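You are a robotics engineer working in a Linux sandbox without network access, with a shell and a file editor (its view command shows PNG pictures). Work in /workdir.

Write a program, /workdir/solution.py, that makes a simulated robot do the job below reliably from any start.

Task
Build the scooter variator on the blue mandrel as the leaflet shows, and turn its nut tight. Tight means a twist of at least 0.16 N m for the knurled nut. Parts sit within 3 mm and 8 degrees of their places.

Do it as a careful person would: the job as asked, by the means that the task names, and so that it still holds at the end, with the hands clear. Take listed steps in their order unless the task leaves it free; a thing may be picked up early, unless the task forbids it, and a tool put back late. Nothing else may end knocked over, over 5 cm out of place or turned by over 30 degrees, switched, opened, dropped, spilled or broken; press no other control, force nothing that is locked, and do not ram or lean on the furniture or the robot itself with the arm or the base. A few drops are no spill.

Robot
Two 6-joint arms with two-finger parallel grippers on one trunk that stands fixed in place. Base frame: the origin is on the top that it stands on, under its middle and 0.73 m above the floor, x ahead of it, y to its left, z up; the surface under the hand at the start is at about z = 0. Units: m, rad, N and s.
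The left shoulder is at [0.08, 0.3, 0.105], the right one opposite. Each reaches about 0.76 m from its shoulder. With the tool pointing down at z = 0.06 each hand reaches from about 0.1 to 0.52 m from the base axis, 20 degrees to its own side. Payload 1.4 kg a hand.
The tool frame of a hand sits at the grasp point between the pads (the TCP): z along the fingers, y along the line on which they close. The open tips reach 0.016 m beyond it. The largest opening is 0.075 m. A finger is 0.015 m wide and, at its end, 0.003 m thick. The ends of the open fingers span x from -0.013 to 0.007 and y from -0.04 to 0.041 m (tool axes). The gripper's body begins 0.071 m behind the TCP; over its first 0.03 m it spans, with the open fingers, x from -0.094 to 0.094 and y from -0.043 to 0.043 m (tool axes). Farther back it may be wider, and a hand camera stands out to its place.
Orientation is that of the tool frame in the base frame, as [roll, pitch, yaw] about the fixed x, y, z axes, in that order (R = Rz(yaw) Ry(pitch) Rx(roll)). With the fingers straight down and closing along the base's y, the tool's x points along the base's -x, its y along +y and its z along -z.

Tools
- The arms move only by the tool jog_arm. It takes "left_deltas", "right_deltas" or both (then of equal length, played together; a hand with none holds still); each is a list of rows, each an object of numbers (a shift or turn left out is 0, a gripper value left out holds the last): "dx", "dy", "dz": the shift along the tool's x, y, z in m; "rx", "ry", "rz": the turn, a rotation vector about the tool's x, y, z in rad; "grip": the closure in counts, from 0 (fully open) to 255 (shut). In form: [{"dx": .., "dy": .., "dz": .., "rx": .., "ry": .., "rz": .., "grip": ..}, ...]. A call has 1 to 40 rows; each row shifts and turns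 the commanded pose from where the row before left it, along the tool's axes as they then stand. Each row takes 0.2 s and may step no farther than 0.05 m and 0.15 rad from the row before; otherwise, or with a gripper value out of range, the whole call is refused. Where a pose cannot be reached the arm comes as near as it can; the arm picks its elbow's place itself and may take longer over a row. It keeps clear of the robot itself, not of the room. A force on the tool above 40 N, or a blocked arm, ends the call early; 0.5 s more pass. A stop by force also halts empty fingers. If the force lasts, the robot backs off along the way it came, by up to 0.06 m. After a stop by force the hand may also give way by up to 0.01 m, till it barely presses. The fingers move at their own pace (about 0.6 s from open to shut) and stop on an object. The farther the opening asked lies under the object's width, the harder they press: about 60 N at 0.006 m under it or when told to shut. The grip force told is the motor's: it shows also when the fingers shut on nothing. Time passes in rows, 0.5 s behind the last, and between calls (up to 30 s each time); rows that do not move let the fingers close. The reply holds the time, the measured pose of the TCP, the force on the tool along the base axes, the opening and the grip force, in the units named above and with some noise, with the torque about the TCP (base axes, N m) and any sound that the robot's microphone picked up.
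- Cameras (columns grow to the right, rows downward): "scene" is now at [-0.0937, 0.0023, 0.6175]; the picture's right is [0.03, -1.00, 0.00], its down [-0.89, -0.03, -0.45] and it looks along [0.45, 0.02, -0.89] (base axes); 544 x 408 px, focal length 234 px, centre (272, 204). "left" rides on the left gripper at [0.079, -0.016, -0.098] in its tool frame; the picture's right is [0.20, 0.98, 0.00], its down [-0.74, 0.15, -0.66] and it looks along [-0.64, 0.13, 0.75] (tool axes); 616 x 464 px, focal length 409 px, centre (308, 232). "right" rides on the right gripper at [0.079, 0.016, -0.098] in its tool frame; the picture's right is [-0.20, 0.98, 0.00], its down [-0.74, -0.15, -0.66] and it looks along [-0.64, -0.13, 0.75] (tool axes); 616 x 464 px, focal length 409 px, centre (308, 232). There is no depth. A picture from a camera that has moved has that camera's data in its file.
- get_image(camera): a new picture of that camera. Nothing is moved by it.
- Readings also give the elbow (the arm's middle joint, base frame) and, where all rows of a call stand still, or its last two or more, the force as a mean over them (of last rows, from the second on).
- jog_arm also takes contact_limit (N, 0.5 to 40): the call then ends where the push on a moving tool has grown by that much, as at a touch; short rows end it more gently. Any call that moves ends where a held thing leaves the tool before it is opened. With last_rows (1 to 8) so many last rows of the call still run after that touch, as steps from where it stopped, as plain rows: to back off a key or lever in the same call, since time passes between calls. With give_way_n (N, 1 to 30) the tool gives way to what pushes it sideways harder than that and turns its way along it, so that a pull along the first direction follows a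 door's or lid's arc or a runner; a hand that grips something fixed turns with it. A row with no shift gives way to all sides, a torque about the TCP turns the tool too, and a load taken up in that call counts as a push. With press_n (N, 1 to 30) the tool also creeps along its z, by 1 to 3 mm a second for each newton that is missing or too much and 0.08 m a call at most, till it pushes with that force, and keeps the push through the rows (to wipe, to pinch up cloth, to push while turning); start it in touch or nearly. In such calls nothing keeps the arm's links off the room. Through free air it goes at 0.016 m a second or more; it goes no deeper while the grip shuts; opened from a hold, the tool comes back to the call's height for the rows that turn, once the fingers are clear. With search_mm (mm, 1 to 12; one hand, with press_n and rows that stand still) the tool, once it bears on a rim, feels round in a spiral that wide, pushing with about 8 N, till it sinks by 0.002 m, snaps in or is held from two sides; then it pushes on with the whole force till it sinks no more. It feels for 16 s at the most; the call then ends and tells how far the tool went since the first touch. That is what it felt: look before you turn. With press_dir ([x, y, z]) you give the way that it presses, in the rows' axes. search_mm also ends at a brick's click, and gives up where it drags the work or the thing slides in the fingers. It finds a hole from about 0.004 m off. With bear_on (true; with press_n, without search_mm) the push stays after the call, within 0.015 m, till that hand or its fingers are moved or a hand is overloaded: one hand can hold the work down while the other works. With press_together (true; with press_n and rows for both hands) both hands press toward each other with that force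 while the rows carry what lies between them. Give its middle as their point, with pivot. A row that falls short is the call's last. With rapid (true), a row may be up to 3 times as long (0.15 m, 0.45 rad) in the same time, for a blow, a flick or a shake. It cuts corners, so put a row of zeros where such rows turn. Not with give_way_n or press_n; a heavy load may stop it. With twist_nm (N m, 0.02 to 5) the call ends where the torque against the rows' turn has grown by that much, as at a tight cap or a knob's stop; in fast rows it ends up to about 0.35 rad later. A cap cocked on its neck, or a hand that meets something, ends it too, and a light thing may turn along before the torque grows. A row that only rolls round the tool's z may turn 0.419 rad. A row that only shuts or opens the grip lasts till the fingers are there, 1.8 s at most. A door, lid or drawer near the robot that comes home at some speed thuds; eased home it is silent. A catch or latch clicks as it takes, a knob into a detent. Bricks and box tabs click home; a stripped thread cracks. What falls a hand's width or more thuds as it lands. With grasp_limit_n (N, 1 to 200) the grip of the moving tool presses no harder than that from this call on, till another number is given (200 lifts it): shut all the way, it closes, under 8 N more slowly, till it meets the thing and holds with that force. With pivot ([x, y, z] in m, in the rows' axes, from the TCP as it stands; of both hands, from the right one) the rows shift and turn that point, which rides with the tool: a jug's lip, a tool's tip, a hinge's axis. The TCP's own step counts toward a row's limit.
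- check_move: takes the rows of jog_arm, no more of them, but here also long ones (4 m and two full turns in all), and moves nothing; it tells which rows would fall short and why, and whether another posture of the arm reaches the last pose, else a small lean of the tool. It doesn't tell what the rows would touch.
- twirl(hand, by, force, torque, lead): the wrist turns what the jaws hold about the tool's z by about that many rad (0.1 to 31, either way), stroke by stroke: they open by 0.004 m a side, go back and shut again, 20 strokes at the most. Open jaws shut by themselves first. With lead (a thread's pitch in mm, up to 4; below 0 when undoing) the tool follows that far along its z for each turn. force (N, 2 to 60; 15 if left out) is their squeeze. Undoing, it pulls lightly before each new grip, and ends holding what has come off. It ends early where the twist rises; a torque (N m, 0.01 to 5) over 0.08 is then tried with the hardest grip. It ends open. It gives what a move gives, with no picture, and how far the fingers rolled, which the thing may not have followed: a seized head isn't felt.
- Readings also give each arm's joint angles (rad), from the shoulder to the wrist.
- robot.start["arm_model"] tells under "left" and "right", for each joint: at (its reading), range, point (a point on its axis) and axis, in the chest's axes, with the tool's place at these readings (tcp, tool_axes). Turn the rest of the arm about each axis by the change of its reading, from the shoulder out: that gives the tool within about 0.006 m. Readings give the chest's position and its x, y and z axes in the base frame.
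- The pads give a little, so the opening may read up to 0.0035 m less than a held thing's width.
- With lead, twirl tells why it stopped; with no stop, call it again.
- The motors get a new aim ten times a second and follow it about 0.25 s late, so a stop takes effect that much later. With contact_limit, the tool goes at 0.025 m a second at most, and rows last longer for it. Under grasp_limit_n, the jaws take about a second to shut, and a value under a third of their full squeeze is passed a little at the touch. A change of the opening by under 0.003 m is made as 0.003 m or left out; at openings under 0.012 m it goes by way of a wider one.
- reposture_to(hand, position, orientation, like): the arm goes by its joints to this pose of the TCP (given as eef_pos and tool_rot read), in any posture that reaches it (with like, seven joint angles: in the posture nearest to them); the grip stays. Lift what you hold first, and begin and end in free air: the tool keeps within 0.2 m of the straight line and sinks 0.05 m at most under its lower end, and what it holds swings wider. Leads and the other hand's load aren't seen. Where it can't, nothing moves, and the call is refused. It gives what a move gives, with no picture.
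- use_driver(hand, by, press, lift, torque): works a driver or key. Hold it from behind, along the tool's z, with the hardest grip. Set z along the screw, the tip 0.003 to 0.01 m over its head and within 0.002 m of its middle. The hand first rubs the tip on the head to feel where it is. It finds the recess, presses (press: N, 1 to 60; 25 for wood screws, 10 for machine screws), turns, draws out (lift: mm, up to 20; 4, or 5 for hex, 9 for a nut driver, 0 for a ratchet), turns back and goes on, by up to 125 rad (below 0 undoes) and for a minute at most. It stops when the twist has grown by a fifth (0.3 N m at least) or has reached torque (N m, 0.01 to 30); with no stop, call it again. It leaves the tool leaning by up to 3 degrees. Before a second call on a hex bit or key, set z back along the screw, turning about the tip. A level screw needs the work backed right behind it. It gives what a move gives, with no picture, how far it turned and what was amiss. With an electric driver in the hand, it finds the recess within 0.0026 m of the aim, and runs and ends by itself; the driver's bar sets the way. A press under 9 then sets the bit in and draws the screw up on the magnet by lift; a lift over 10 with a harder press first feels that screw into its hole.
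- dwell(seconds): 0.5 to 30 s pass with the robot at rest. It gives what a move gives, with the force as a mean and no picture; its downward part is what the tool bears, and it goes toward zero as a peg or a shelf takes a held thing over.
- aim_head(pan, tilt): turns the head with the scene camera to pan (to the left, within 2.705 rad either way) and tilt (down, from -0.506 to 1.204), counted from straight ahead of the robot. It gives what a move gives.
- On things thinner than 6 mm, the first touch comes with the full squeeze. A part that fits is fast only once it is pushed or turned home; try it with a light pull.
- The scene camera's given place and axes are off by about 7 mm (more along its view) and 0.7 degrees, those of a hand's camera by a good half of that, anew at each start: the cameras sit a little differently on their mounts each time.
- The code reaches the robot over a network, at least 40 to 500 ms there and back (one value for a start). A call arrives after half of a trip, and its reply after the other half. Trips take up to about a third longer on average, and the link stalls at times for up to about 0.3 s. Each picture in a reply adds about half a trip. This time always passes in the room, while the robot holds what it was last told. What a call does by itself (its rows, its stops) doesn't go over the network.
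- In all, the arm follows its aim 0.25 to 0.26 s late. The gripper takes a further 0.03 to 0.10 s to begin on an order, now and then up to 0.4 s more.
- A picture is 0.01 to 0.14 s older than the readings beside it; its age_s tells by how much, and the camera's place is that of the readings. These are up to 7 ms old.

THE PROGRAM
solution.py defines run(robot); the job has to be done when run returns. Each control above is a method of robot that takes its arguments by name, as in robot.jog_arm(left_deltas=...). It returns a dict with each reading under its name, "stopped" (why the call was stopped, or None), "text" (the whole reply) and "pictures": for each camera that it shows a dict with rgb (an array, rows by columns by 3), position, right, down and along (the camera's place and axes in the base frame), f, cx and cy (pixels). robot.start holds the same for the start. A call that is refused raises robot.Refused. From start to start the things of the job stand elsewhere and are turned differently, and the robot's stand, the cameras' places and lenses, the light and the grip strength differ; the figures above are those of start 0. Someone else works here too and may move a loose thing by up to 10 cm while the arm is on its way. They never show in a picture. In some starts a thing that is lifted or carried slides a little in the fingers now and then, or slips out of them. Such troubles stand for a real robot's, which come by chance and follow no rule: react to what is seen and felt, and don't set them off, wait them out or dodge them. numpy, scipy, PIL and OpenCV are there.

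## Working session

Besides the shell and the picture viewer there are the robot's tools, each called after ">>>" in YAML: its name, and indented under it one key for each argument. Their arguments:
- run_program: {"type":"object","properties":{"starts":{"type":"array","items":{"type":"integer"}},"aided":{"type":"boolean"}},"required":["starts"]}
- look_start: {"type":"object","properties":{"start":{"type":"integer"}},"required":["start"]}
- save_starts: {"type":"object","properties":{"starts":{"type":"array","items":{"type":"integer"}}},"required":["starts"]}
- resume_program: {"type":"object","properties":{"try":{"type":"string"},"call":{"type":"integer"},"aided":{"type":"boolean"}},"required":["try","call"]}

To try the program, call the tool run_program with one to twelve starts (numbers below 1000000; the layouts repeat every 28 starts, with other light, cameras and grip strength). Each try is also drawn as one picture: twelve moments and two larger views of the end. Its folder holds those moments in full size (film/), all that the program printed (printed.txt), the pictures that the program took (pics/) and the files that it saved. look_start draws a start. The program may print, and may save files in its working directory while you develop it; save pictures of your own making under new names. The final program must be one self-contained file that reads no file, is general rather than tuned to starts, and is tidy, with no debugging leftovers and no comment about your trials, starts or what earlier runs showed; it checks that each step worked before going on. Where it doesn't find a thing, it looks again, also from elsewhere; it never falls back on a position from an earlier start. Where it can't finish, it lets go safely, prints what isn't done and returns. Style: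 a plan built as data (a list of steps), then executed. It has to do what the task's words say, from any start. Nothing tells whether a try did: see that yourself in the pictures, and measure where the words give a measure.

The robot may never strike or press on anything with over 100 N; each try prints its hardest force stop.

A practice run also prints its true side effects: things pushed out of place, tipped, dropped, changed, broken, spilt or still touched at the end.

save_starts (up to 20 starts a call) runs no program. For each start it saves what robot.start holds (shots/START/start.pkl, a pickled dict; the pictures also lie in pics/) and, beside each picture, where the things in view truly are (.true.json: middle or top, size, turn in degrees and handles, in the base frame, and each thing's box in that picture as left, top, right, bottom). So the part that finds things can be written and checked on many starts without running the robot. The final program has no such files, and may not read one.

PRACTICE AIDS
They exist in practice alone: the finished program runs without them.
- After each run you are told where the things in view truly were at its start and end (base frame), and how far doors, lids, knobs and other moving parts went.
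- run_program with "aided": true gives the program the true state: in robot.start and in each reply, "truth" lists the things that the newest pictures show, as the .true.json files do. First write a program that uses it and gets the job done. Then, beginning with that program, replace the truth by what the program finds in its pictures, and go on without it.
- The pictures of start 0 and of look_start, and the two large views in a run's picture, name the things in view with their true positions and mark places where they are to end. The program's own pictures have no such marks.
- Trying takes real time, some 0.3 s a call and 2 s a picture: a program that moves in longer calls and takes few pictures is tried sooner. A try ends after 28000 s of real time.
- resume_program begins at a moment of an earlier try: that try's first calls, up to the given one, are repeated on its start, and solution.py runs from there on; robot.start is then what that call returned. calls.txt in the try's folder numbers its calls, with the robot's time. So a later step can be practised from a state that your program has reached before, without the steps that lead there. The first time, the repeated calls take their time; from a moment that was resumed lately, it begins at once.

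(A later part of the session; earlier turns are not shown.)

```bash
cd /workdir; cat src/e_view.py src/g_fit.py src/h_bench.py src/i_survey.py
```

```text
# ---------------------------------------------------------------- pictures

FAINT_EDGE = 0.03 ** 2


def camera_pose(picture):
    axes = np.c_[picture['right'], picture['down'], picture['along']]
    return Pose(picture['position'], Rotation.from_matrix(axes).as_matrix())


def fade(x, none, full):
    return np.clip((x - none) / (full - none), 0, 1)


def tint(rgb):
    """Red over green, green over blue, and the brightness; all as logarithms."""
    return cv2.transform(cv2.log(np.float32(rgb) + 6), np.array([[1, -1, 0], [0, 1, -1], [1 / 3] * 3]))


COLOURS = dict(
    bench=lambda red, yellow, light: (fade(abs(red - 0.25 * yellow), 0.11, 0.06) * fade(abs(yellow - 0.08), 0.26, 0.17)
                                      * fade(abs(light + 0.15), 0.95, 0.75)),
    grey=lambda red, yellow, light: fade(red, -0.08, -0.16) * fade(abs(yellow + 0.19), 0.26, 0.16),
    white=lambda red, yellow, light: fade(red, -0.05, -0.12) * fade(abs(yellow + 0.1), 0.25, 0.15) * fade(light, 0, 0.4),
    gold=lambda red, yellow, light: fade(yellow - 1.3 * red, 0.2, 0.33) * fade(red, 0.3, 0.2),
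    wood=lambda red, yellow, light: fade(abs(red - 0.25 * yellow), 0.11, 0.06) * fade(light + 2 * yellow, 0.2, 0.45),
    orange=lambda red, yellow, light: fade(red, 0.18, 0.35),
    blue=lambda red, yellow, light: fade(yellow + red, -0.65, -0.9))


class View:
    """A picture with the true pose of its camera; a hand's picture also knows the arm's readings."""

    def __init__(self, picture, arm=None):
        self.rgb, self.f = np.asarray(picture['rgb'], np.uint8), picture['f']
        self.centre = np.array([picture['cx'], picture['cy']]) - 0.5
        self.size = np.array(self.rgb.shape[1::-1])
        self.camera, self.arm = camera_pose(picture), arm
        self.bench_tint = arm and arm.bench_tint
        if arm:
            self.q, self.gap = arm.q, arm.gap
            self.place(arm.pose(self.q))

    def place(self, tool):
        self.tool, self.camera = tool, tool @ self.arm.mount

    def project(self, points):
        local = (points - self.camera.p) @ self.camera.R
        return self.f * local[..., :2] / np.maximum(local[..., 2:], 0.01) + self.centre

    def rays(self, pixels):
        """Unit rays through these pixels, in the camera's axes."""
        return unit(np.c_[(pixels - self.centre) / self.f, np.ones(len(pixels))])

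    def fingers(self):
        """The hulls of the fingers with their poses; one finger is the mirror image of the other."""
        return [(hull, self.tool @ Pose([0, side * self.gap / 2, 0], np.diag([1, side, 1])))
                for side in (1, -1) for hull in (FINGER_TIP, FINGER)] if self.arm else []

    def shows(self, points, margin=0.7 * MM):
        """Tells which points lie in the picture and are not behind the fingers."""
        pixels = self.project(points)
        seen = (pixels > 3).all(1) & (pixels < self.size * [1, 0.82 if self.arm else 1] - 4).all(1)
        for hull, pose in self.fingers():
            seen &= ~hull.hides(pose.inv()(points), pose.inv()(self.camera.p), margin)
        return seen

    def clear_pixels(self):
        """A mask of the pixels that show nothing of the hand."""
        mask = np.ones(self.rgb.shape[:2], np.uint8)
        for hull, pose in self.fingers():
            cv2.fillConvexPoly(mask, cv2.convexHull(self.project(pose(hull.corners)).astype(np.int32)), 0)
            mask[int(0.84 * self.size[1]):] = 0
        return cv2.erode(mask, np.ones((21, 21)))

    def colours(self, *names):
        """How much each pixel has these colours, which are judged against the bench's."""
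        channels = [channel - bench for channel, bench in zip(cv2.split(tint(cv2.blur(self.rgb, (3, 3)))), self.bench_tint)]
        return [COLOURS[name](*channels) for name in names]

    def tint_at(self, points):
        column, row = self.project(points[self.shows(points)]).round().astype(int).T
        return tint(self.rgb)[row, column]

    def from_above(self, image, grid, height):
        """The image as it falls on a level grid at this height."""
        to_camera = self.camera.R.T @ np.c_[[0, grid.cell, 0], [grid.cell, 0, 0], [*grid.corner, height] - self.camera.p]
        to_pixels = np.array([[self.f, 0, self.centre[0]], [0, self.f, self.centre[1]], [0, 0, 1]]) @ to_camera
        warped = cv2.warpPerspective(image, to_pixels, grid.shape[::-1], flags=cv2.INTER_LINEAR | cv2.WARP_INVERSE_MAP)
        rows, columns = np.ogrid[:grid.shape[0], :grid.shape[1]]
        return warped * (to_camera[2, 0] * columns + to_camera[2, 2] > -to_camera[2, 1] * rows)


class Grid:
    """Level cells over a stretch of the bench."""

    def __init__(self, corner, size, cell):
        self.corner, self.cell, self.shape = np.array(corner), cell, tuple(int(s / cell) for s in size)
        self.xy = self.corner + cell * np.dstack(np.indices(self.shape))


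class Edges:
    """The strength and the direction of the edges in a piece of a picture."""

    def __init__(self, view, points, margin):
        pixels = view.project(points)
        self.corner = np.clip(pixels.min(0) - margin, 0, view.size - 8).astype(int)
        far = np.clip(pixels.max(0) + margin, self.corner + 8, view.size).astype(int)
        piece = cv2.GaussianBlur(np.float32(view.rgb[self.corner[1]:far[1], self.corner[0]:far[0]]), (0, 0), 0.6)
        light = 8 * (cv2.GaussianBlur(piece.mean(-1), (0, 0), 3) + 40)
        x, y = cv2.Sobel(piece, -1, 1, 0), cv2.Sobel(piece, -1, 0, 1)
        tensor = np.dstack([(x * x - y * y).sum(-1), 2 * (x * y).sum(-1), (x * x + y * y).sum(-1)])
        self.tensor = tensor / light[..., None] ** 2

    def sample(self, image, pixels, normals):
        """The part of the image's edges that runs across the normals, and its last channel."""
        x, y = normals.T[..., None]
        values = cv2.remap(image, np.float32(pixels - self.corner), None, cv2.INTER_LINEAR)
        return values[..., 0] * (x * x - y * y) + values[..., 1] * 2 * x * y, values[..., 2]

    def softened(self, blur):
        return cv2.GaussianBlur(self.tensor / (self.tensor[..., 2:] + 2 * FAINT_EDGE), (0, 0), blur)

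    def nearest(self, pixels, normals, reach):
        """How far along its normal each pixel is from a fitting edge, and how good that edge is."""
        steps = np.arange(-reach - 0.5, reach + 0.6, 0.5)
        across, total = self.sample(self.tensor, pixels[:, None] + steps[:, None] * normals[:, None], normals)
        strength = np.sqrt(np.maximum(across + total, 0))
        before, here, after = (strength[:, :-2], strength[:, 1:-1], strength[:, 2:])
        quality = (here > before) * (here >= after) * np.maximum(across / (total + FAINT_EDGE), 0)[:, 1:-1] ** 2
        quality = quality * np.exp(-(1.2 * steps[1:-1] / reach) ** 2)
        rows, best = np.arange(len(pixels)), quality.argmax(1)
        around = np.clip(best[:, None] + np.arange(-1, 4), 0, len(steps) - 1)
        peak = strength[rows[:, None], around]
        peak = np.maximum(peak - 0.6 * peak[:, 2:3], 0) + 1e-9
        return (peak * steps[around]).sum(1) / peak.sum(1), quality[rows, best]
# ---------------------------------------------------------------- fitting shapes to pictures

LEVEL = np.eye(3)[:2]


def freedom(shift, turn, axes=np.eye(3)):
    """How far a pose may be off along (mm) and about (degrees) these axes, as the columns of a matrix of twists."""
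    return np.kron(np.eye(2), axes) * np.r_[np.multiply(shift, MM), np.multiply(turn, DEG)]


def nudge_about(pose, twist, pivot):
    return Pose(pivot).nudged(twist) @ pose.shifted(-pivot)


def visible_edges(shape, pose, view, screens, margin=0.7 * MM):
    """The shape's edge points and tangents, in its own frame, that the view shows past the screens (shape, pose)."""
    points, tangents = shape.outline(pose.inv()(view.camera.p))
    seen = view.shows(pose(points), margin)
    for screen, place in screens:
        seen[seen] = ~screen.hides(place.inv()(pose(points[seen])), place.inv()(view.camera.p))
    seen &= norm(np.cross(tangents, unit(points - pose.inv()(view.camera.p)))) > 0.2
    return points[seen], tangents[seen]


def in_picture(view, pose, points, tangents):
    pixels = view.project(pose(points))
    return pixels, unit((view.project(pose(points + 1e-4 * tangents)) - pixels)[:, ::-1] * [1e3, -1e3])


def screens_before(shape, pose, view, screens):
    """Those of the screens that may hide something of the shape."""
    middle, size = pose(shape.middle), shape.radius + shape.height / 2
    return [(screen, place) for screen, place in screens
            if screen.hull.hides(place.inv()([middle]), place.inv()(view.camera.p), size)[0]]


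def search(shape, poses, views, reach, screens=(), axes=LEVEL):
    """Shifts the poses along two axes, within reach, to where their edges fit well; gives these poses, the best first."""
    step = np.clip(reach / 9, 0.6 * MM, max(1.2 * MM, shape.radius / 12))
    line = step * np.arange(-round(reach / step), round(reach / step) + 1)
    shifts = np.array(list(itertools.product(line, line))) @ axes
    sums, counts = np.zeros((len(poses), len(shifts))), np.zeros(len(poses))
    middle = poses[0](shape.middle)
    for view in views:
        moves = view.project(middle + shifts) - view.project(middle)
        edges = Edges(view, np.concatenate([pose(shape.hull.corners) for pose in poses]), abs(moves).max() + 6)
        field = edges.softened(max(0.5, 0.45 * step * view.f / norm(middle - view.camera.p)))
        near, outlined = screens_before(shape, poses[0], view, screens), None
        for k, pose in enumerate(poses):
            if outlined is None or norm(pose.p - outlined.p) > 5 * MM or (pose.R * outlined.R).sum() < 2.985:
                outlined, (points, tangents) = pose, visible_edges(shape, pose, view, near, min(reach / 2, 2 * MM))
            every = len(points) // 300 + 1
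            if len(points):
                pixels, normals = in_picture(view, pose, points[::every], tangents[::every])
                sums[k] += every * edges.sample(field, pixels[:, None] + moves, normals)[0].sum(0)
                counts[k] += len(points)
    scores = sums / (counts + 0.3 * counts.max() + 1)[:, None]
    peaks = scores == ndimage.maximum_filter(scores.reshape(-1, len(line), len(line)), (1, 5, 5)).reshape(scores.shape)
    return [poses[k].shifted(shifts[j]) for k, j in np.argwhere(peaks)[np.argsort(-scores[peaks])[:8]]]


Fit = namedtuple('Fit', 'pose score count')


def fit(shape, pose, views, free, screens=(), reaches=(4, 3, 2, 2, 1.5, 1.5), guess=None):
    """Moves the pose, as far as it is free, till the shape's edges lie on those in the pictures.

    With several views, each may also be a little off by itself. The guess, if given, is the middle of the freedom.
    """
    pivot, guess = (guess or pose)(shape.middle), guess or pose
    values = np.zeros(6 + 2 * len(views))
    values[:6] = np.linalg.lstsq(free, pose.shifted(-pivot) @ Pose(guess.inv()(pivot)) - Pose(R=guess.R), 1e-6)[0]
    edges = [Edges(view, pose(shape.hull.corners), 20) for view in views]
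    near = [screens_before(shape, pose, view, screens) for view in views]
    slack = 1.2 * (len(views) > 1)
    for turn, reach in enumerate(reaches):
        if turn % 3 == 0:
            seen = [visible_edges(shape, pose, view, screens) for view, screens in zip(views, near)]
        matrix, vector, qualities = np.eye(len(values)), -values, []
        for k, (view, (points, tangents)) in enumerate(zip(views, seen)):
            if len(points):
                own = np.r_[:6, 6 + 2 * k, 7 + 2 * k]
                pixels, normals = in_picture(view, pose, points, tangents)
                miss, quality = edges[k].nearest(pixels + slack * values[own[6:]], normals, reach)
                local = (pose(points) - view.camera.p) @ view.camera.R
                pull = np.c_[normals, -(normals * local[:, :2]).sum(1) / local[:, 2]] * view.f / local[:, 2:]
                pull = pull @ view.camera.R.T
                slopes = np.c_[np.c_[pull, np.cross(pose(points) - pose(shape.middle), pull)] @ free, slack * normals]
                weighted = slopes.T * quality / (1 + (2 * miss / reach) ** 2)
                matrix[np.ix_(own, own)] += weighted @ slopes
                vector[own] += weighted @ miss
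                qualities.append(quality)
        values = values + np.linalg.solve(matrix, vector)
        pose = nudge_about(guess, free @ values[:6], pivot)
    qualities = np.concatenate([[], *qualities])
    return Fit(pose, qualities.sum() / (len(qualities) + 10), len(qualities))


def locate(shape, poses, views, reach, free, screens=(), axes=LEVEL, count=4, **options):
    """The best of the fits that begin at the likeliest shifts of these poses."""
    return max((fit(shape, pose, views, free, screens, **options)
                for pose in search(shape, poses, views, reach, screens, axes)[:count]), key=lambda found: found.score)
# ---------------------------------------------------------------- the bench

def column(foot, top, radius):
    return np.array([[x + centre[0], y + centre[1], centre[2]]
                     for centre in np.linspace(foot, top, int(norm(np.subtract(top, foot)) / 0.012) + 2)
                     for x, y in ring(radius, int(radius / 0.002))])


ROBOT_BODY = np.concatenate([column((0.007, 0, 0.004), (0.007, 0, 0.012), 0.056), column((0.007, 0, 0), (-0.16, 0, 0.6), 0.032),
                   *(column((0.06, y, 0), (0.06, y, 0.14), 0.05) for y in (0.3, -0.3)),
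                   *(column((0.06, y - 0.07, 0.004), (0.06, y + 0.07, 0.004), 0.04) for y in (0.3, -0.3))])
LYING = freedom((8, 8, 1), (0, 0, 15))
PLAIN = 0.38


def ring_mean(image, inner, outer):
    distance = norm(np.dstack(np.indices((2 * int(outer) + 1,) * 2)) - int(outer))
    kernel = np.float32((distance >= inner) & (distance <= outer))
    return cv2.filter2D(image, -1, kernel / kernel.sum())


def colour_spots(kind, views, grid):
    """Places where a patch of the kind's size and colour has bare bench round it, the plainest first."""
    height = kind.heights[0] + min(0.8 * kind.shape.height, 25 * MM)
    sums = np.zeros((3, *grid.shape), np.float32)
    for view in views:
        weight = (1 + ((grid.xy - view.camera.p[:2]) ** 2).sum(-1) / (view.camera.p[2] - height) ** 2) ** -3
        clear = np.float32(view.clear_pixels())
        for total, image in zip(sums, (*view.colours(kind.colour, 'bench'), 1)):
            total += weight * view.from_above(clear * image, grid, height)
    (colour, bare), radius = sums[:2] / (sums[2] + 0.02), kind.shape.radius / grid.cell
    around = 1.2 * radius + 2, 1.2 * radius + 7
    strength = (ring_mean(colour, 0, radius) - 0.5 * ring_mean(colour, *around)) * ring_mean(bare, *around)
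    peaks = (strength > 0.06) & (strength == ndimage.maximum_filter(strength, int(1.2 * radius)))
    return grid.xy[peaks][np.argsort(-strength[peaks])]


def best_views(views, shape, pose, count):
    """The steepest and nearest of the views that show the shape."""
    worth = [view.shows(pose(shape.hull.corners)).mean() ** 2 * (view.camera.p - pose.p)[2]
             / norm(view.camera.p - pose.p) ** 2 for view in views]
    return [views[k] for k in np.argsort(worth)[::-1][:count] if worth[k] > 0.3 * max(worth)]


def colour_share(kind, pose, views):
    """How much of what is seen of the part's upper half has the kind's colour."""
    skin = kind.shape.skin[::len(kind.shape.skin) // 300 + 1]
    skin = skin[pose(skin)[:, 2] > pose.p[2] + 0.4 * min(kind.shape.height, 25 * MM) * pose.R[2, 2]]
    tints = [view.tint_at(pose(skin[~kind.shape.hides(skin, pose.inv()(view.camera.p))])) - view.bench_tint
             for view in views]
    return COLOURS[kind.colour](*np.concatenate(tints).T).sum() / (sum(map(len, tints)) + 5)


class Group:
    """Several shapes that are fitted as one."""

    def __init__(self, members):
        self.members = members
        self.hull = Hull(*(pose(shape.hull.corners) / MM for shape, pose in members))
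        self.radius, self.height = norm(self.hull.corners[:, :2]).max(), self.hull.corners[:, 2].max()
        self.middle = 0.8 * self.height * UP

    def outline(self, eye):
        edges = []
        for shape, pose in self.members:
            points, tangents = shape.outline(pose.inv()(eye))
            seen = np.ones(len(points), bool)
            for other, place in self.members:
                if place is not pose:
                    seen[seen] = ~other.hides(place.inv()(pose(points[seen])), place.inv()(eye))
            edges.append((pose(points[seen]), tangents[seen] @ pose.R.T))
        return map(np.concatenate, zip(*edges))


class Bench:
    """What is known of the bench: the parts and their rests, and points on whatever else stands there."""

    def __init__(self):
        self.parts, self.clutter, self.ground = [], ROBOT_BODY, np.zeros((0, 2))

    def all(self, kind, fitted=None):
        return [part for part in self.parts if part.kind is kind and fitted in (None, part.fitted)]

    def screens(self, *without):
        return [(part.kind.shape, part.pose) for part in self.parts if part not in without and not part.lost]

    def obstacles(self, *without):
        return np.concatenate([self.clutter] + [pose(shape.skin) for shape, pose in self.screens(*without)])

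    def examine(self, kind, xy, views, attitudes, reach, ignored=None):
        """Fits a part of this kind near the place; the score tells how well its edges and its colour agree."""
        stances = kind.stances(attitudes, xy, kind.heights)
        views, screens = best_views(views, kind.shape, stances[0], 5), self.screens(ignored)
        if not views:
            return Fit(stances[0], 0.0, 0)
        rough = search(kind.shape, stances, views[:3], reach, screens)
        fits = [fit(kind.shape, pose, views, LYING, screens) for pose in rough[:3]]
        best = max(fits, key=lambda found: found.score)
        return best._replace(score=best.score * fade(colour_share(kind, best.pose, views), -0.1, 0.35))

    def is_vacant(self, kind, pose, ignored=None):
        return all(norm((pose(kind.shape.middle) - part.middle)[:2]) > 0.7 * (kind.shape.radius + part.kind.shape.radius)
                   for part in self.parts if part is not ignored and part.kind in KIT and kind in KIT)

    def find(self, kind, views, grid, count, attitudes, ignored=None):
        """Fits of the kind on the grid, apart from the parts that are known; the search ends at so many plain ones."""
        spots = [xy for xy in colour_spots(kind, views, grid)
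                 if self.is_vacant(kind, kind.resting(attitudes[0], xy), ignored)]
        fits = []
        for xy in spots[:count + 11]:
            fits.append(self.examine(kind, xy, views, attitudes, 4 * MM + kind.shape.radius / 3.5, ignored))
            if len({tuple((found.pose.p / 0.02).round()) for found in fits if found.score > PLAIN}) >= count:
                break
        return [found for found in fits if self.is_vacant(kind, found.pose, ignored)]

    def missing(self):
        return {kind: count - len(self.all(kind)) for kind, count in KIT.items() if count > len(self.all(kind))}

    def take_stock(self, views, grid, rare=False):
        """Adds the missing parts that the views show, the large ones first."""
        for large in (True, False) if views else ():
            fits = [(found, kind) for kind, count in self.missing().items() if kind.large == large
                    for found in self.find(kind, views, grid, count, kind.usual + kind.rare * rare)]
            for found, kind in sorted(fits, key=lambda pair: -pair[0].score):
                note('stock', kind.name, found.pose.p * 1e3, round(found.score, 2), kind in self.missing() and self.is_vacant(kind, found.pose)) if found.score > .25 else 0  #DEV
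                if found.score > PLAIN and kind in self.missing() and self.is_vacant(kind, found.pose):
                    self.parts.append(Part(kind, found.pose))

    def matched_parts(self, views):
        """Matches for the calibration: the rays to the parts' middles, whose heights are known."""
        rows = []
        for part in self.parts:
            shape, screens, rays = part.kind.shape, self.screens(part), []
            pose = part.kind.resting(part.pose.R, part.middle[:2], part.support())
            for view in best_views(views, shape, pose, 9):
                found = locate(shape, [pose], [view], 8 * MM, freedom((8, 8, 0), (0, 0, 5)), screens, count=2)
                if found.score > 0.45 and view.shows(pose(shape.points)).mean() > 0.7:
                    rays.append((views.index(view), unit(view.camera.inv()(found.pose(shape.middle)))))
            rows += [[i, j, *a, *b, 3, pose(shape.middle)[2]] for (i, a), (j, b) in itertools.combinations(rays, 2)]
        return np.reshape(rows, (-1, 10))

    def review(self, views):
        """Fits anew the loose parts that the views show plainly, and strikes off those that are no longer there."""
        for part in [part for part in self.parts if part.kind in KIT and not part.fitted and not part.aloft]:
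            shape, screens = part.kind.shape, self.screens(part)
            plain = [view for view in views if norm(view.camera.p - part.middle) < 0.5 and view.shows(part.pose(shape.points)).mean() > 0.8
                     and not screens_before(shape, part.pose, view, screens)]
            if len(plain) > 1:
                attitudes = part.kind.usual + part.kind.rare * (not part.is_usual())
                found = self.examine(part.kind, part.middle[:2], views, attitudes, 5 * MM, part)
                note('review', part.kind.name, round(found.score, 2), (found.pose(shape.middle) - part.middle) * 1e3)  #DEV
                if found.score > PLAIN:
                    part.pose = found.pose
                elif found.score < 0.3:
                    self.parts.remove(part)

    def add_rests(self, views, grid):
        racks = [found for found in self.find(RACK, views, grid, 1, RACK.usual) if found.score > 0.3]
        self.parts += [Part(RACK, found.pose) for found in racks[-1:]]
        for kind, rest in ((FIXED_PULLEY, PULLEY_REST), (SHIM, SHIM_REST)):
            for part in self.all(kind):
                if part.support() > 0:
                    stances = rest.stances(rest.usual, part.middle[:2], [0])
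                    seen = best_views(views, rest.shape, stances[0], 4)
                    found = locate(rest.shape, stances, seen, 0.6 * MM, freedom((0.3, 0.3, 0), (0, 0, 8)), self.screens())
                    self.parts.append(Part(rest, found.pose))

    def map_clutter(self, views, grid):
        """Finds what else stands there: it is the space through which no view shows the bare bench or a known part."""
        levels = np.arange(5 * MM, 0.3, 7 * MM)
        free, ground = np.zeros((len(levels), *grid.shape), bool), np.zeros(grid.shape, np.uint8)
        for view in views:
            bare = np.uint8(view.colours('bench')[0] > 0.4)
            ground |= view.from_above(cv2.erode(bare, np.ones((15, 15))) * view.clear_pixels(), grid, 0.0) > 0
            for shape, pose in self.screens():
                corners = pose(shape.points + 4 * MM * unit(shape.points - shape.middle))
                if view.camera.inv()(corners)[:, 2].min() > 0.05:
                    cv2.fillConvexPoly(bare, cv2.convexHull(view.project(corners).astype(np.int32)), 1)
            bare = cv2.morphologyEx(bare, cv2.MORPH_CLOSE, np.ones((5, 5))) * view.clear_pixels()
            _, labels, sizes, _ = cv2.connectedComponentsWithStats(bare)
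            bare = bare * np.float32(sizes[labels, -1] > 6000)
            for level, height in zip(free, levels):
                level |= view.from_above(bare, grid, height) * (height < view.camera.p[2] - 0.03) > 0.9
        to_bare = ndimage.distance_transform_edt(~free[0]) * grid.cell
        self.ground = grid.xy[cv2.erode(cv2.morphologyEx(ground, cv2.MORPH_CLOSE, np.ones((9, 9))), np.ones((15, 15))) > 0]
        ground = cv2.erode(cv2.fillConvexPoly(ground, cv2.convexHull(cv2.findNonZero(ground)), 1), np.ones((7, 7)))
        solid = np.cumprod(~free, 0) & (levels[:, None, None] < 0.07 + 2.7 * to_bare)
        solid &= (ground | (grid.xy[..., 0] > 0.48)) & (grid.xy[..., 0] > 0.11)
        level, i, j = np.nonzero(solid & ~ndimage.binary_erosion(solid, border_value=1))
        self.clutter = np.r_[ROBOT_BODY, np.c_[grid.xy[i, j], levels[level] + 3 * MM]]
# ---------------------------------------------------------------- the survey

def unknown_bench(middle):
    """Obstacle points that cover whatever may stand on the bench, for moves before it has been seen."""
    x, y = np.mgrid[-0.1:0.8:0.025, -0.9:0.9:0.025].reshape(2, -1)
    return np.r_[ROBOT_BODY, np.c_[x, y, np.maximum(np.interp(x, (0.45, 0.55), (0.15, 0.3)),
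                                                    np.interp(middle - y, (0.38, 0.46), (0.15, 0.24)))]]


def bench_tint(views, middle):
    x, y = np.mgrid[0.12:0.42:0.005, -0.25:0.25:0.005].reshape(2, -1)
    return np.median(np.concatenate([view.tint_at(np.c_[x, y + middle, 0 * x]) for view in views]), 0)


def safe_view(arm, target, options, obstacles):
    """The joint readings for the first safe one of these views (distance, heading, tilt, roll) with a free sight."""
    around = obstacles[norm((obstacles - target)[:, :2]) > 60 * MM]
    for distance, *angles in options:
        q = arm.viewpoint(target, distance, *np.multiply(angles, DEG))
        if arm.leeway(q) > 0.03 and arm.clearance(q, 0.0, obstacles) > 20 * MM:
            if angles[1] < 46 or distance_to_line(around, target, arm.pose(q)(arm.mount.p)) > 20 * MM:
                return q
    return None


def steep_view(arm, target, roll, obstacles, height=0.35):
    """The steepest safe view of a place on the bench, with the camera rolled to about this side."""
    options = sorted(itertools.product((0.35, 0.42, 0.3), range(-135, 181, 45), range(0, 46, 9), range(-150, 151, 20)),
                     key=lambda option: 200 * abs(option[0] - height) + option[2] + 0.1 * abs(option[3] - roll))
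    return safe_view(arm, target, [(high / np.cos(tilt * DEG), heading, tilt, turn)
                                   for high, heading, tilt, turn in options], obstacles)


def close_view(arm, target, tilts, side, obstacles):
    """A close and safe view of a place, at one of these tilts from plumb and from about this side."""
    headings = sorted(range(-100, 101, 20), key=lambda heading: abs(heading - side))
    options = [(distance, heading, tilt, heading + roll) for some in (headings[:4], headings[4:])
               for tilt, distance, heading, roll in itertools.product(tilts, (0.2, 0.25, 0.3), some, (0, 30, -30, 60, -60))]
    return safe_view(arm, target, options, obstacles)


def bench_targets(arm, middle):
    """Places all over the arm's share of the bench."""
    targets = [np.array([x, y, 0]) for x in (0.08, 0.24, 0.39, 0.53) for y in middle + np.linspace(-0.33, 0.3, 5)]
    return [p for p in targets if 0.12 < norm(p - arm.base) < 0.6 and p[1] * arm.side > -0.16]


def bench_stops(arm, middle, obstacles, shift=(0, 0)):
    """Steep views of the arm's share of the bench; a shift also changes their rolls."""
    return [steep_view(arm, p + [*shift, 0], 100 * (-1) ** k * np.cos(bearing(np.array(shift))), obstacles)
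            for k, p in enumerate(bench_targets(arm, middle))]


def survey_stops(arm, middle, obstacles):
    """Steep views of the bench, and slanted ones that bring every joint into play."""
    stops = bench_stops(arm, middle, obstacles)
    if stops:
        heading = bearing(np.mean(bench_targets(arm, middle), 0) - arm.base)
        for radius, lean, swing, tip, roll in ((0.2, 15, 0, 0, 0), (0.3, 30, -20, -25, 10), (0.3, 30, 20, 25, -10),
                                               (0.33, 55, -15, 10, 75), (0.33, 55, 15, -10, -75), (0.2, 20, 0, 30, 50)):
            q = arm.posture(heading, radius, 0.23, lean * DEG) + np.array([swing, 0, 0, 0, tip, roll]) * DEG
            if arm.leeway(q) > 0.03 and arm.clearance(q, 0.0, obstacles) > 20 * MM:
                stops.append(q)
    return stops


def mandrel_side(pictures):
    """The y of the bluest round patch that the head's pictures show on the bench; None if there is none."""
    views = [View(picture) for picture in pictures]
    for view in views:
        view.bench_tint = bench_tint(views, 0.05)
    spots = colour_spots(MANDREL, views, Grid((0.12, -0.5), (0.4, 1.15), 4 * MM))
    return spots[0][1] if len(spots) else None
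```

```bash
cd /workdir; cat src/j_plan.py src/k_job.py
```

```text
# ---------------------------------------------------------------- choosing grips

Hold = namedtuple('Hold', 'cost tool spare part', defaults=(None,))
Plan = namedtuple('Plan', 'cost grip pick place')
Goal = namedtuple('Goal', 'poses lift')
HAND_CORNERS = np.concatenate([hull.corners for hull in HAND])
OPENING, LET_GO = 12 * MM, 6 * MM


def entry(tool, kind):
    """The shift from a grip to where the open fingers are clear of the part."""
    if kind is FIXED_PULLEY:
        return -unit(tool.R[..., 2] * [1, 1, 0]) * 20 * MM
    return (min(kind.shape.height, 20 * MM) + 12 * MM) * UP


def strain(arm, tools, shifts):
    """How awkward these tool poses, and the same shifted, are for the arm; infinite where it cannot take them."""
    joints = [arm.joints(tools.shifted(shift)) for shift in shifts]
    leeway = np.min([arm.leeway(q) for q in joints], 0)
    cost = 0.4 * fade(leeway, 0.25, 0.0) + 0.04 * abs(joints[0][..., 5]) + 0.1 * abs(joints[0][..., 4] - np.pi / 2)
    for mishap in arm.mishaps:
        cost = cost + 0.3 * (norm(tools.p - mishap.p) < 8 * MM) * ((tools.R * mishap.R).sum((-1, -2)) > 2.93)
    low = tools.p[..., 2] + (tools.R[..., 2, :] @ HAND_CORNERS.T).min(-1) < 3 * MM
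    return np.where((leeway > 0.0) & ~low, cost + 0.5 * fade(joints[0][..., 2], 0.9, 0.4), np.inf)


def best_hold(costs, tools, judge, limit):
    """The cheapest of the tool poses, once the judge has added its cost (and any spare height) to each."""
    best = Hold(limit, None, 0.0)
    for k in np.argsort(costs):
        if costs[k] >= best.cost:
            break
        cost, spare = judge(tools[k])
        if costs[k] + cost < best.cost:
            best = Hold(costs[k] + cost, tools[k], spare)
    return best


def crowding(room):
    return 0.5 * fade(room, 4 * MM, 0.8 * MM) if room > 0.8 * MM else np.inf


def is_roomy(arm, tool, width, obstacles):
    q = arm.joints(tool)
    return arm.leeway(q) > 0 and arm.clearance(q, width + OPENING, obstacles) > 0


def nearby(obstacles, place):
    return obstacles[norm(obstacles[:, :2] - place[:2]) < 0.33]


def plan_place(arm, grip, goal, obstacles, limit=np.inf):
    """How to put the part, held with this grip, at one of the goal's poses; it may be let go a little above."""
    def judge(tool):
        for spare in np.array([0, 1.5, 3, 5, 8, 12, 17, 23]) * MM:
            if spare <= goal.lift / 3:
                room = arm.clearance(arm.joints(tool.raised(spare)), grip.width + LET_GO, obstacles)
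                if room > 0.8 * MM:
                    above = (arm.clearance(arm.joints(tool.raised(goal.lift * share)), grip.width + LET_GO, obstacles)
                             for share in (0.35, 0.7, 1))
                    return crowding(min(room, *above)) + spare / 0.02, spare
        return np.inf, 0.0

    tools = goal.poses @ grip.tool
    best = best_hold(strain(arm, tools, (0, goal.lift * UP)), tools, judge, limit)
    return best._replace(part=best.tool and best.tool @ grip.tool.inv())


def picks(arm, kind, pose, grip):
    """The strains and the tool poses of all the ways to take a part with this grip."""
    tools = pose @ kind.likenesses @ grip.tool
    return strain(arm, tools, (0, entry(tools, kind), 35 * MM * UP)), tools


def plan_pick(arm, kind, pose, grip, obstacles, limit=np.inf):
    """How to take a part with this grip; the part's own skin is among the obstacles."""
    def judge(tool):
        q, outside = arm.joints(tool), arm.joints(tool.shifted(entry(tool, kind)))
        room = arm.clearance(q, grip.width + OPENING, obstacles)
        if room > 0.8 * MM and arm.clearance(q, grip.width + 5 * MM, obstacles) > 0:
            return crowding(min(room, arm.clearance(outside, grip.width + OPENING, obstacles) - 2 * MM)), 0.0
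        return np.inf, 0.0

    return best_hold(*picks(arm, kind, pose, grip), judge, limit)


def can_pick(arm, kind, pose, obstacles):
    around = nearby(np.r_[obstacles, pose(kind.shape.skin)], pose.p)
    return any(plan_pick(arm, kind, pose, grip, around).tool for grip in kind.grips)


def plan_move(arm, kind, pose, goal, obstacles, limit=3.0):
    """The best way for this arm to take a part from its pose to the goal; None if there is none."""
    around_pick = nearby(np.r_[obstacles, pose(kind.shape.skin)], pose.p)
    around_place = nearby(obstacles, goal.poses.p.mean(0))
    places = [strain(arm, goal.poses @ grip.tool, (0, goal.lift * UP)).min() for grip in kind.grips]
    least = [grip.cost + picks(arm, kind, pose, grip)[0].min() + place for grip, place in zip(kind.grips, places)]
    best = Plan(limit, None, None, None)
    for k in np.argsort(least):
        if least[k] >= best.cost - 0.05:
            break
        grip = kind.grips[k]
        pick = plan_pick(arm, kind, pose, grip, around_pick, best.cost - grip.cost - places[k])
        place = pick.tool and plan_place(arm, grip, goal, around_place, best.cost - grip.cost - pick.cost)
        if place and place.tool:
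            best = Plan(grip.cost + pick.cost + place.cost, grip, pick, place)
    return best if best.grip else None
# ---------------------------------------------------------------- knowing where things are

SEATS = {FIXED_PULLEY: 0.0333, SHIM: 0.0543, BOSS: 0.0583, SLIDING_PULLEY: 0.0543, RAMP_PLATE: 0.0873, SPACER: 0.1053,
         NUT: 0.1153}
ROLLER_SEAT, SLIDE_SEAT = Pose([0.028, 0.0075, 0.023], SIDEWAYS), Pose([0.036, 0, 0.0325])
FINE = (5, 4, 3, 2, 2, 1.5)


def lost(part, what):
    """Marks a part as one that has to be found again, and gives the trouble to raise."""
    part.lost, part.fitted = True, False
    return Trouble(f'the {part.kind.name} {what}')


def alike(kind, poses):
    """All the poses that look like these."""
    both = Pose.stack(poses)[:, None] @ kind.likenesses
    return Pose(both.p.reshape(-1, 3), both.R.reshape(-1, 3, 3))


def nearest_alike(kind, poses, pose):
    """The pose that looks like one of these and differs least from the given one."""
    options = alike(kind, poses)
    best = options[np.argmin(30 * norm(options.p - pose.p) - (options.R * pose.R).sum((1, 2)))]
    return best if kind.period else best @ spin(log(best.R.T @ pose.R)[2])


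class Watcher:
    """Keeps track of the loose parts, the held part and the stack on the mandrel, by the hands' cameras."""

    def __init__(self, robot):
        self.robot, self.bench = robot, Bench()
        self.arms = self.left, self.right = Arm(robot, 'left'), Arm(robot, 'right')
        self.mandrel = self.surveyed = self.middle = self.grid = None

    def survey(self):
        """Calibrates the arms, finds all the parts and maps the rest of the bench."""
        self.bench, self.mandrel = Bench(), None
        guess = mandrel_side([self.robot.start['pictures']['scene']])
        for arm in self.arms:
            arm.rise()
            arm.grip(WIDEST)
            find_fingers(arm, [self.robot.start['pictures'][arm.name], arm.picture()])
            arm.grip(0)
            arm.park(unknown_bench(guess or 0.0))
        if cached(self): return  #DEV
        self.middle = mandrel_side([self.robot.start['pictures']['scene'],
                                    self.robot.get_image(camera='scene')['pictures']['scene']]) or 0.2
        self.grid = Grid((-0.05, self.middle - 0.45), (0.72, 0.85), 2 * MM)
        views, self.bench.clutter = [], unknown_bench(self.middle)
        for arm in self.arms:
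            own = self.tour(arm, survey_stops(arm, self.middle, self.bench.clutter))
            arm.bench_tint = bench_tint(own, self.middle) if own else None
            for view in own:
                view.bench_tint = arm.bench_tint
            views += own
        dump('survey', (self.arms, views, self.middle))  #DEV
        matches = matched_features(views)
        calibrate(self.arms, views, matches)
        self.bench.take_stock(views, self.grid)
        calibrate(self.arms, views, np.r_[matches, self.bench.matched_parts(views)])
        self.bench.review(views)
        self.bench.take_stock(views, self.grid, rare=True)
        views += self.look_for_missing()
        self.bench.add_rests(views, self.grid)
        self.bench.map_clutter(views, Grid((-0.1, self.middle - 0.55), (0.8, 1.05), 6 * MM))
        dump('cache', (self.arms, self.bench, self.middle))  #DEV
        self.begin_stack()

    def begin_stack(self):
        self.mandrel, = self.bench.all(MANDREL)
        self.mandrel.pose = self.surveyed = Pose(self.mandrel.pose.p * [1, 1, 0])
        self.mandrel.fitted = True

    def stack(self):
        return [part for part in self.bench.parts if part.fitted]

    def seats(self, kind):
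        """The places on the stack that are still free for this kind."""
        if kind in SEATS:
            outward = bearing(self.surveyed.p - self.left.base)
            yaws = {FIXED_PULLEY: (0, 12 * DEG), SLIDING_PULLEY: (outward, outward + np.pi),
                    RAMP_PLATE: [pulley.pose.yaw for pulley in self.bench.all(SLIDING_PULLEY)]}.get(kind, (0,))
            return [self.mandrel.pose @ Pose(SEATS[kind] * UP, rot_z(yaw - self.mandrel.pose.yaw)) for yaw in yaws]
        pulley, = self.bench.all(SLIDING_PULLEY)
        seats = ([pulley.pose @ spin(angle * DEG) @ ROLLER_SEAT for angle in range(30, 360, 60)] if kind is ROLLER else
                 [pulley.pose @ spin(angle * DEG) @ SLIDE_SEAT for angle in range(0, 360, 120)])
        return [seat for seat in seats
                if all(norm(seat(kind.shape.middle) - part.middle) > 10 * MM for part in self.bench.all(kind, True))]

    def above(self, pose, height):
        return pose.shifted(height * self.mandrel.pose.R[:, 2])

    # ------------------------------------------------ close looks

    def see_part(self, part, view, turns=None):
        """Corrects a loose part's pose from a close picture."""
        kind, shape, screens = part.kind, part.kind.shape, self.bench.screens(part)
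        level = part.pose if part.aloft else kind.settled(part.pose).raised(part.support())
        if turns is None:
            round_on_top = kind is FIXED_PULLEY or not kind.period and abs(level.R[2, 2]) > 0.5
            turns = np.array([0] if round_on_top else [0, -1, 1]) * min(10 * DEG, 3 * MM / shape.radius)
        free = freedom((3, 3, 1.2), (0.5, 0.5, 10 * (len(turns) > 1)))
        for reach in (7 * MM, 16 * MM):
            found = locate(shape, [level.turned(turn, part.middle) for turn in turns], [view], reach, free, screens)
            if found.score > 0.45:
                break
        show('part', view, part, found, screens)  #DEV
        if found.score * fade(colour_share(kind, found.pose, [view]), -0.5, 0.2) < 0.35:
            raise lost(part, 'is not in its place')
        part.pose = found.pose

    def see_fins(self, part):
        """Finds how the fixed pulley is turned; its fins show only from the side."""
        for view in self.tour(self.left, [close_view(self.left, part.middle, (60, 54, 48), 0, self.bench.obstacles())], False):
            self.see_part(part, view, np.arange(-12, 12, 1.5) * DEG)

    def see_hold(self, arm, view, first=False):
        """Corrects the pose of the held part in the hand, where the picture shows enough of it."""
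        part, shape, screens = arm.held, arm.held.kind.shape, self.bench.screens(arm.held)
        part.pose = guess = view.tool @ arm.in_hand
        if len(visible_edges(shape, guess, view, screens)[0]) < 0.6 * len(visible_edges(shape, guess, view, ())[0]):
            return
        swings = part.kind.period or abs(arm.in_hand.R[1, 2]) < 0.7
        free = freedom((1.5, 0.3, 1.5), (1.5, 5 * bool(swings), 1.5), view.tool.R)
        found = fit(shape, guess, [view], free, screens, FINE)
        if first or found.score < 0.8 * part.score:
            poses = [nudge_about(guess, np.r_[0, 0, 0, view.tool.R[:, 1] * turn * DEG], view.tool(TIPS))
                     for turn in ((0, -5, 5, -10, 10, -16, 16, -24, 24) if swings else (0,))]
            other = locate(shape, poses, [view], 7 * MM, free, screens, view.tool.R.T[::2], reaches=FINE)
            found = other if other.score > 1.1 * found.score else found
        show('hold', view, part, found, screens, guess)  #DEV
        if found.score > 0.3:
            part.pose, part.score, arm.in_hand = found.pose, found.score, view.tool.inv() @ found.pose

    def see_stack(self, view, before=None, reaches=(5 * MM, 15 * MM)):
        """Moves the mandrel and all that is on it to where this picture has them; a part may be before them."""
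        base, turning = self.mandrel.pose, bool(self.bench.all(SLIDING_PULLEY, True))
        group = Group([(part.kind.shape, base.inv() @ part.pose) for part in self.stack()])
        screens, guess = [(before.kind.shape, before.pose)] if before else [], self.surveyed @ spin(base.yaw)
        for reach in reaches:
            turns = np.arange(-1, 1.1, 0.25 if reach > 5 * MM else 1) * reach / 0.1 if turning else (0,)
            poses = [(base @ spin(turn)).raised(rise * MM) for turn in turns for rise in (0, -2.5, 2.5)]
            found = locate(group, poses, [view], reach, freedom((2, 2, 1.5), (0.6, 0.6, 3 * turning)), screens, guess=guess)
            if found.score > 0.38:
                break
        show('stack', view, group, found, screens, guess)  #DEV
        if found.score < 0.27:
            raise Trouble('the mandrel is not seen')
        moved = (found.pose(group.middle) - guess(group.middle)) * [1, 1, 0]
        self.surveyed = self.surveyed.shifted(moved * (0.3 if norm(moved) < 5 * MM else 1))
        for part in self.stack() + [before] * (before is not None and before is not view.arm.held):
            part.pose = found.pose @ base.inv() @ part.pose
        if self.bench.all(RAMP_PLATE, True):
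            for part in self.bench.all(SLIDING_PULLEY) + self.bench.all(RAMP_PLATE):
                found = fit(part.kind.shape, part.pose, [view], freedom((0.2, 0.2, 0.3), (0, 0, 3), part.pose.R),
                            self.bench.screens(part), (6, 4, 3, 2, 2, 1.5))
                note('  yaw', part.kind.name, round(found.score, 2), (found.pose - part.pose)[5:] / DEG)  #DEV
                part.pose = part.pose @ spin(log(part.pose.R.T @ found.pose.R)[2])

    def see_seated(self, part, view):
        """Makes sure that the part sits where it was put, and counts it to the stack."""
        kind = part.kind
        if not kind.large:
            part.pose = nearest_alike(kind, self.seats(kind), part.pose)
        part.fitted = kind.large
        self.see_stack(view, None if kind.large else part)
        screens = self.bench.screens(part)
        found = fit(kind.shape, part.pose, [view], freedom((1, 1, 2), (2, 2, 3)), screens, (6, 4, 3, 2, 2, 1.5))
        show('seated', view, part, found, screens)  #DEV
        if found.score < 0.3 or norm(found.pose(kind.shape.middle) - part.middle) > 2.5 * MM:
            raise lost(part, 'is not seen in its seat')
        part.fitted = True

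    def see_nut(self, view):
        """How high over its seat the nut is on the shaft."""
        nut, = self.bench.all(NUT)
        nut.fitted = False
        self.see_stack(view, nut)
        seat, screens = self.seats(NUT)[0], self.bench.screens(nut)
        found = locate(NUT.shape, [self.above(seat, height * MM) for height in range(-2, 18, 2)], [view], 0.6 * MM,
                       freedom((0.3, 0.3, 3), (1, 1, 0)), screens)
        show('nut', view, nut, found, screens, seat)  #DEV
        if found.score < 0.3:
            raise lost(nut, 'is not on the shaft')
        nut.pose, nut.fitted = found.pose, True
        return (found.pose.p - seat.p)[2]

    # ------------------------------------------------ looking again

    def tour(self, arm, stops, park=True):
        """Pictures from those of the stops that the arm gets to."""
        views, stops, obstacles = [], [q for q in stops if q is not None], self.bench.obstacles(arm.held)
        while stops:
            try:
                arm.travel(stops.pop(int(np.argmin([abs(q - arm.q).max() for q in stops]))), obstacles)
                views.append(arm.look())
            except Trouble as trouble:
                print(f'A view is left out: {trouble}.')
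        if park:
            arm.park(obstacles)
        return views

    def look_round(self, place):
        """Pictures of the bench round a place, by the hand that is nearer to it."""
        arm = self.right if place[1] < -0.1 and self.right.bench_tint is not None else self.left
        if arm is self.right:
            self.left.park(self.bench.obstacles())
        stops = [steep_view(arm, np.r_[place[:2] + shift, 0], roll, self.bench.obstacles(), 0.3)
                 for shift, roll in zip(ring(0.05, 3, bearing(place - arm.base)), (0, -100, 100))]
        views = self.tour(arm, stops, arm is self.right)
        self.bench.review(views)
        self.bench.take_stock(views, self.grid, rare=True)

    def look_for_missing(self):
        """Looks all over the bench, from ever new sides, till no part is missing; gives the pictures."""
        views = []
        for shift in ring(0.035, 3):
            if self.bench.missing():
                self.left.park(self.bench.obstacles())
                for arm in self.arms:
                    if arm.bench_tint is not None:
                        views += self.tour(arm, bench_stops(arm, self.middle, self.bench.obstacles(), shift))
                self.bench.review(views)
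                self.bench.take_stock(views, self.grid, rare=True)
        if self.bench.missing():
            raise Trouble('not found: ' + ', '.join(kind.name for kind in self.bench.missing()))
        return views

    def stack_views(self):
        """Close pictures of the stack from three sides; their cameras are made to agree on where it stands."""
        target, placed = self.mandrel.pose(0.09 * UP), []
        stops = [close_view(self.left, target, tilts, heading, self.bench.obstacles(self.left.held))
                 for tilts, heading in (((35, 45, 25), -70), ((10, 20, 30), 0), ((35, 45, 25), 70))]
        for view in self.tour(self.left, stops, False):
            try:
                self.see_stack(view, reaches=(5 * MM, 15 * MM, 40 * MM))
                placed.append((view, self.mandrel.pose))
            except Trouble as trouble:
                print(f'A view is left out: {trouble}.')
        for view, pose in placed:
            view.place(self.mandrel.pose @ pose.inv() @ view.tool)
        return [view for view, _ in placed]

    def find_on_stack(self, part, views):
        """Tells whether a lost part lies in a seat, or is caught above one."""
        kind, screens = part.kind, self.bench.screens(part)
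        seats = [seat @ spin(turn) for seat in self.seats(kind)
                 for turn in (np.arange(0, kind.period, 4 * DEG) if kind.large else (0,))]
        top = SHAFT_TOP - SEATS[kind] if kind in SEATS else 16 * MM
        poses = [self.above(seat, height) for seat in seats for height in np.arange(0, top + MM, 2.5 * MM)]
        found = locate(kind.shape, poses, views, 0.6 * MM, freedom((1, 1, 2), (3, 3, 3)), screens, count=6)
        show('again', views[0], part, found, screens)  #DEV
        if found.score * fade(colour_share(kind, found.pose, views), -0.1, 0.35) < 0.35:
            return False
        seat = nearest_alike(kind, seats, found.pose)
        part.fitted = kind is NUT or norm((found.pose - seat)[:3]) < 2.5 * MM and norm((found.pose - seat)[3:]) < 7 * DEG
        part.pose, part.aloft, part.staged, part.lost = found.pose, True, True, False
        return True
```

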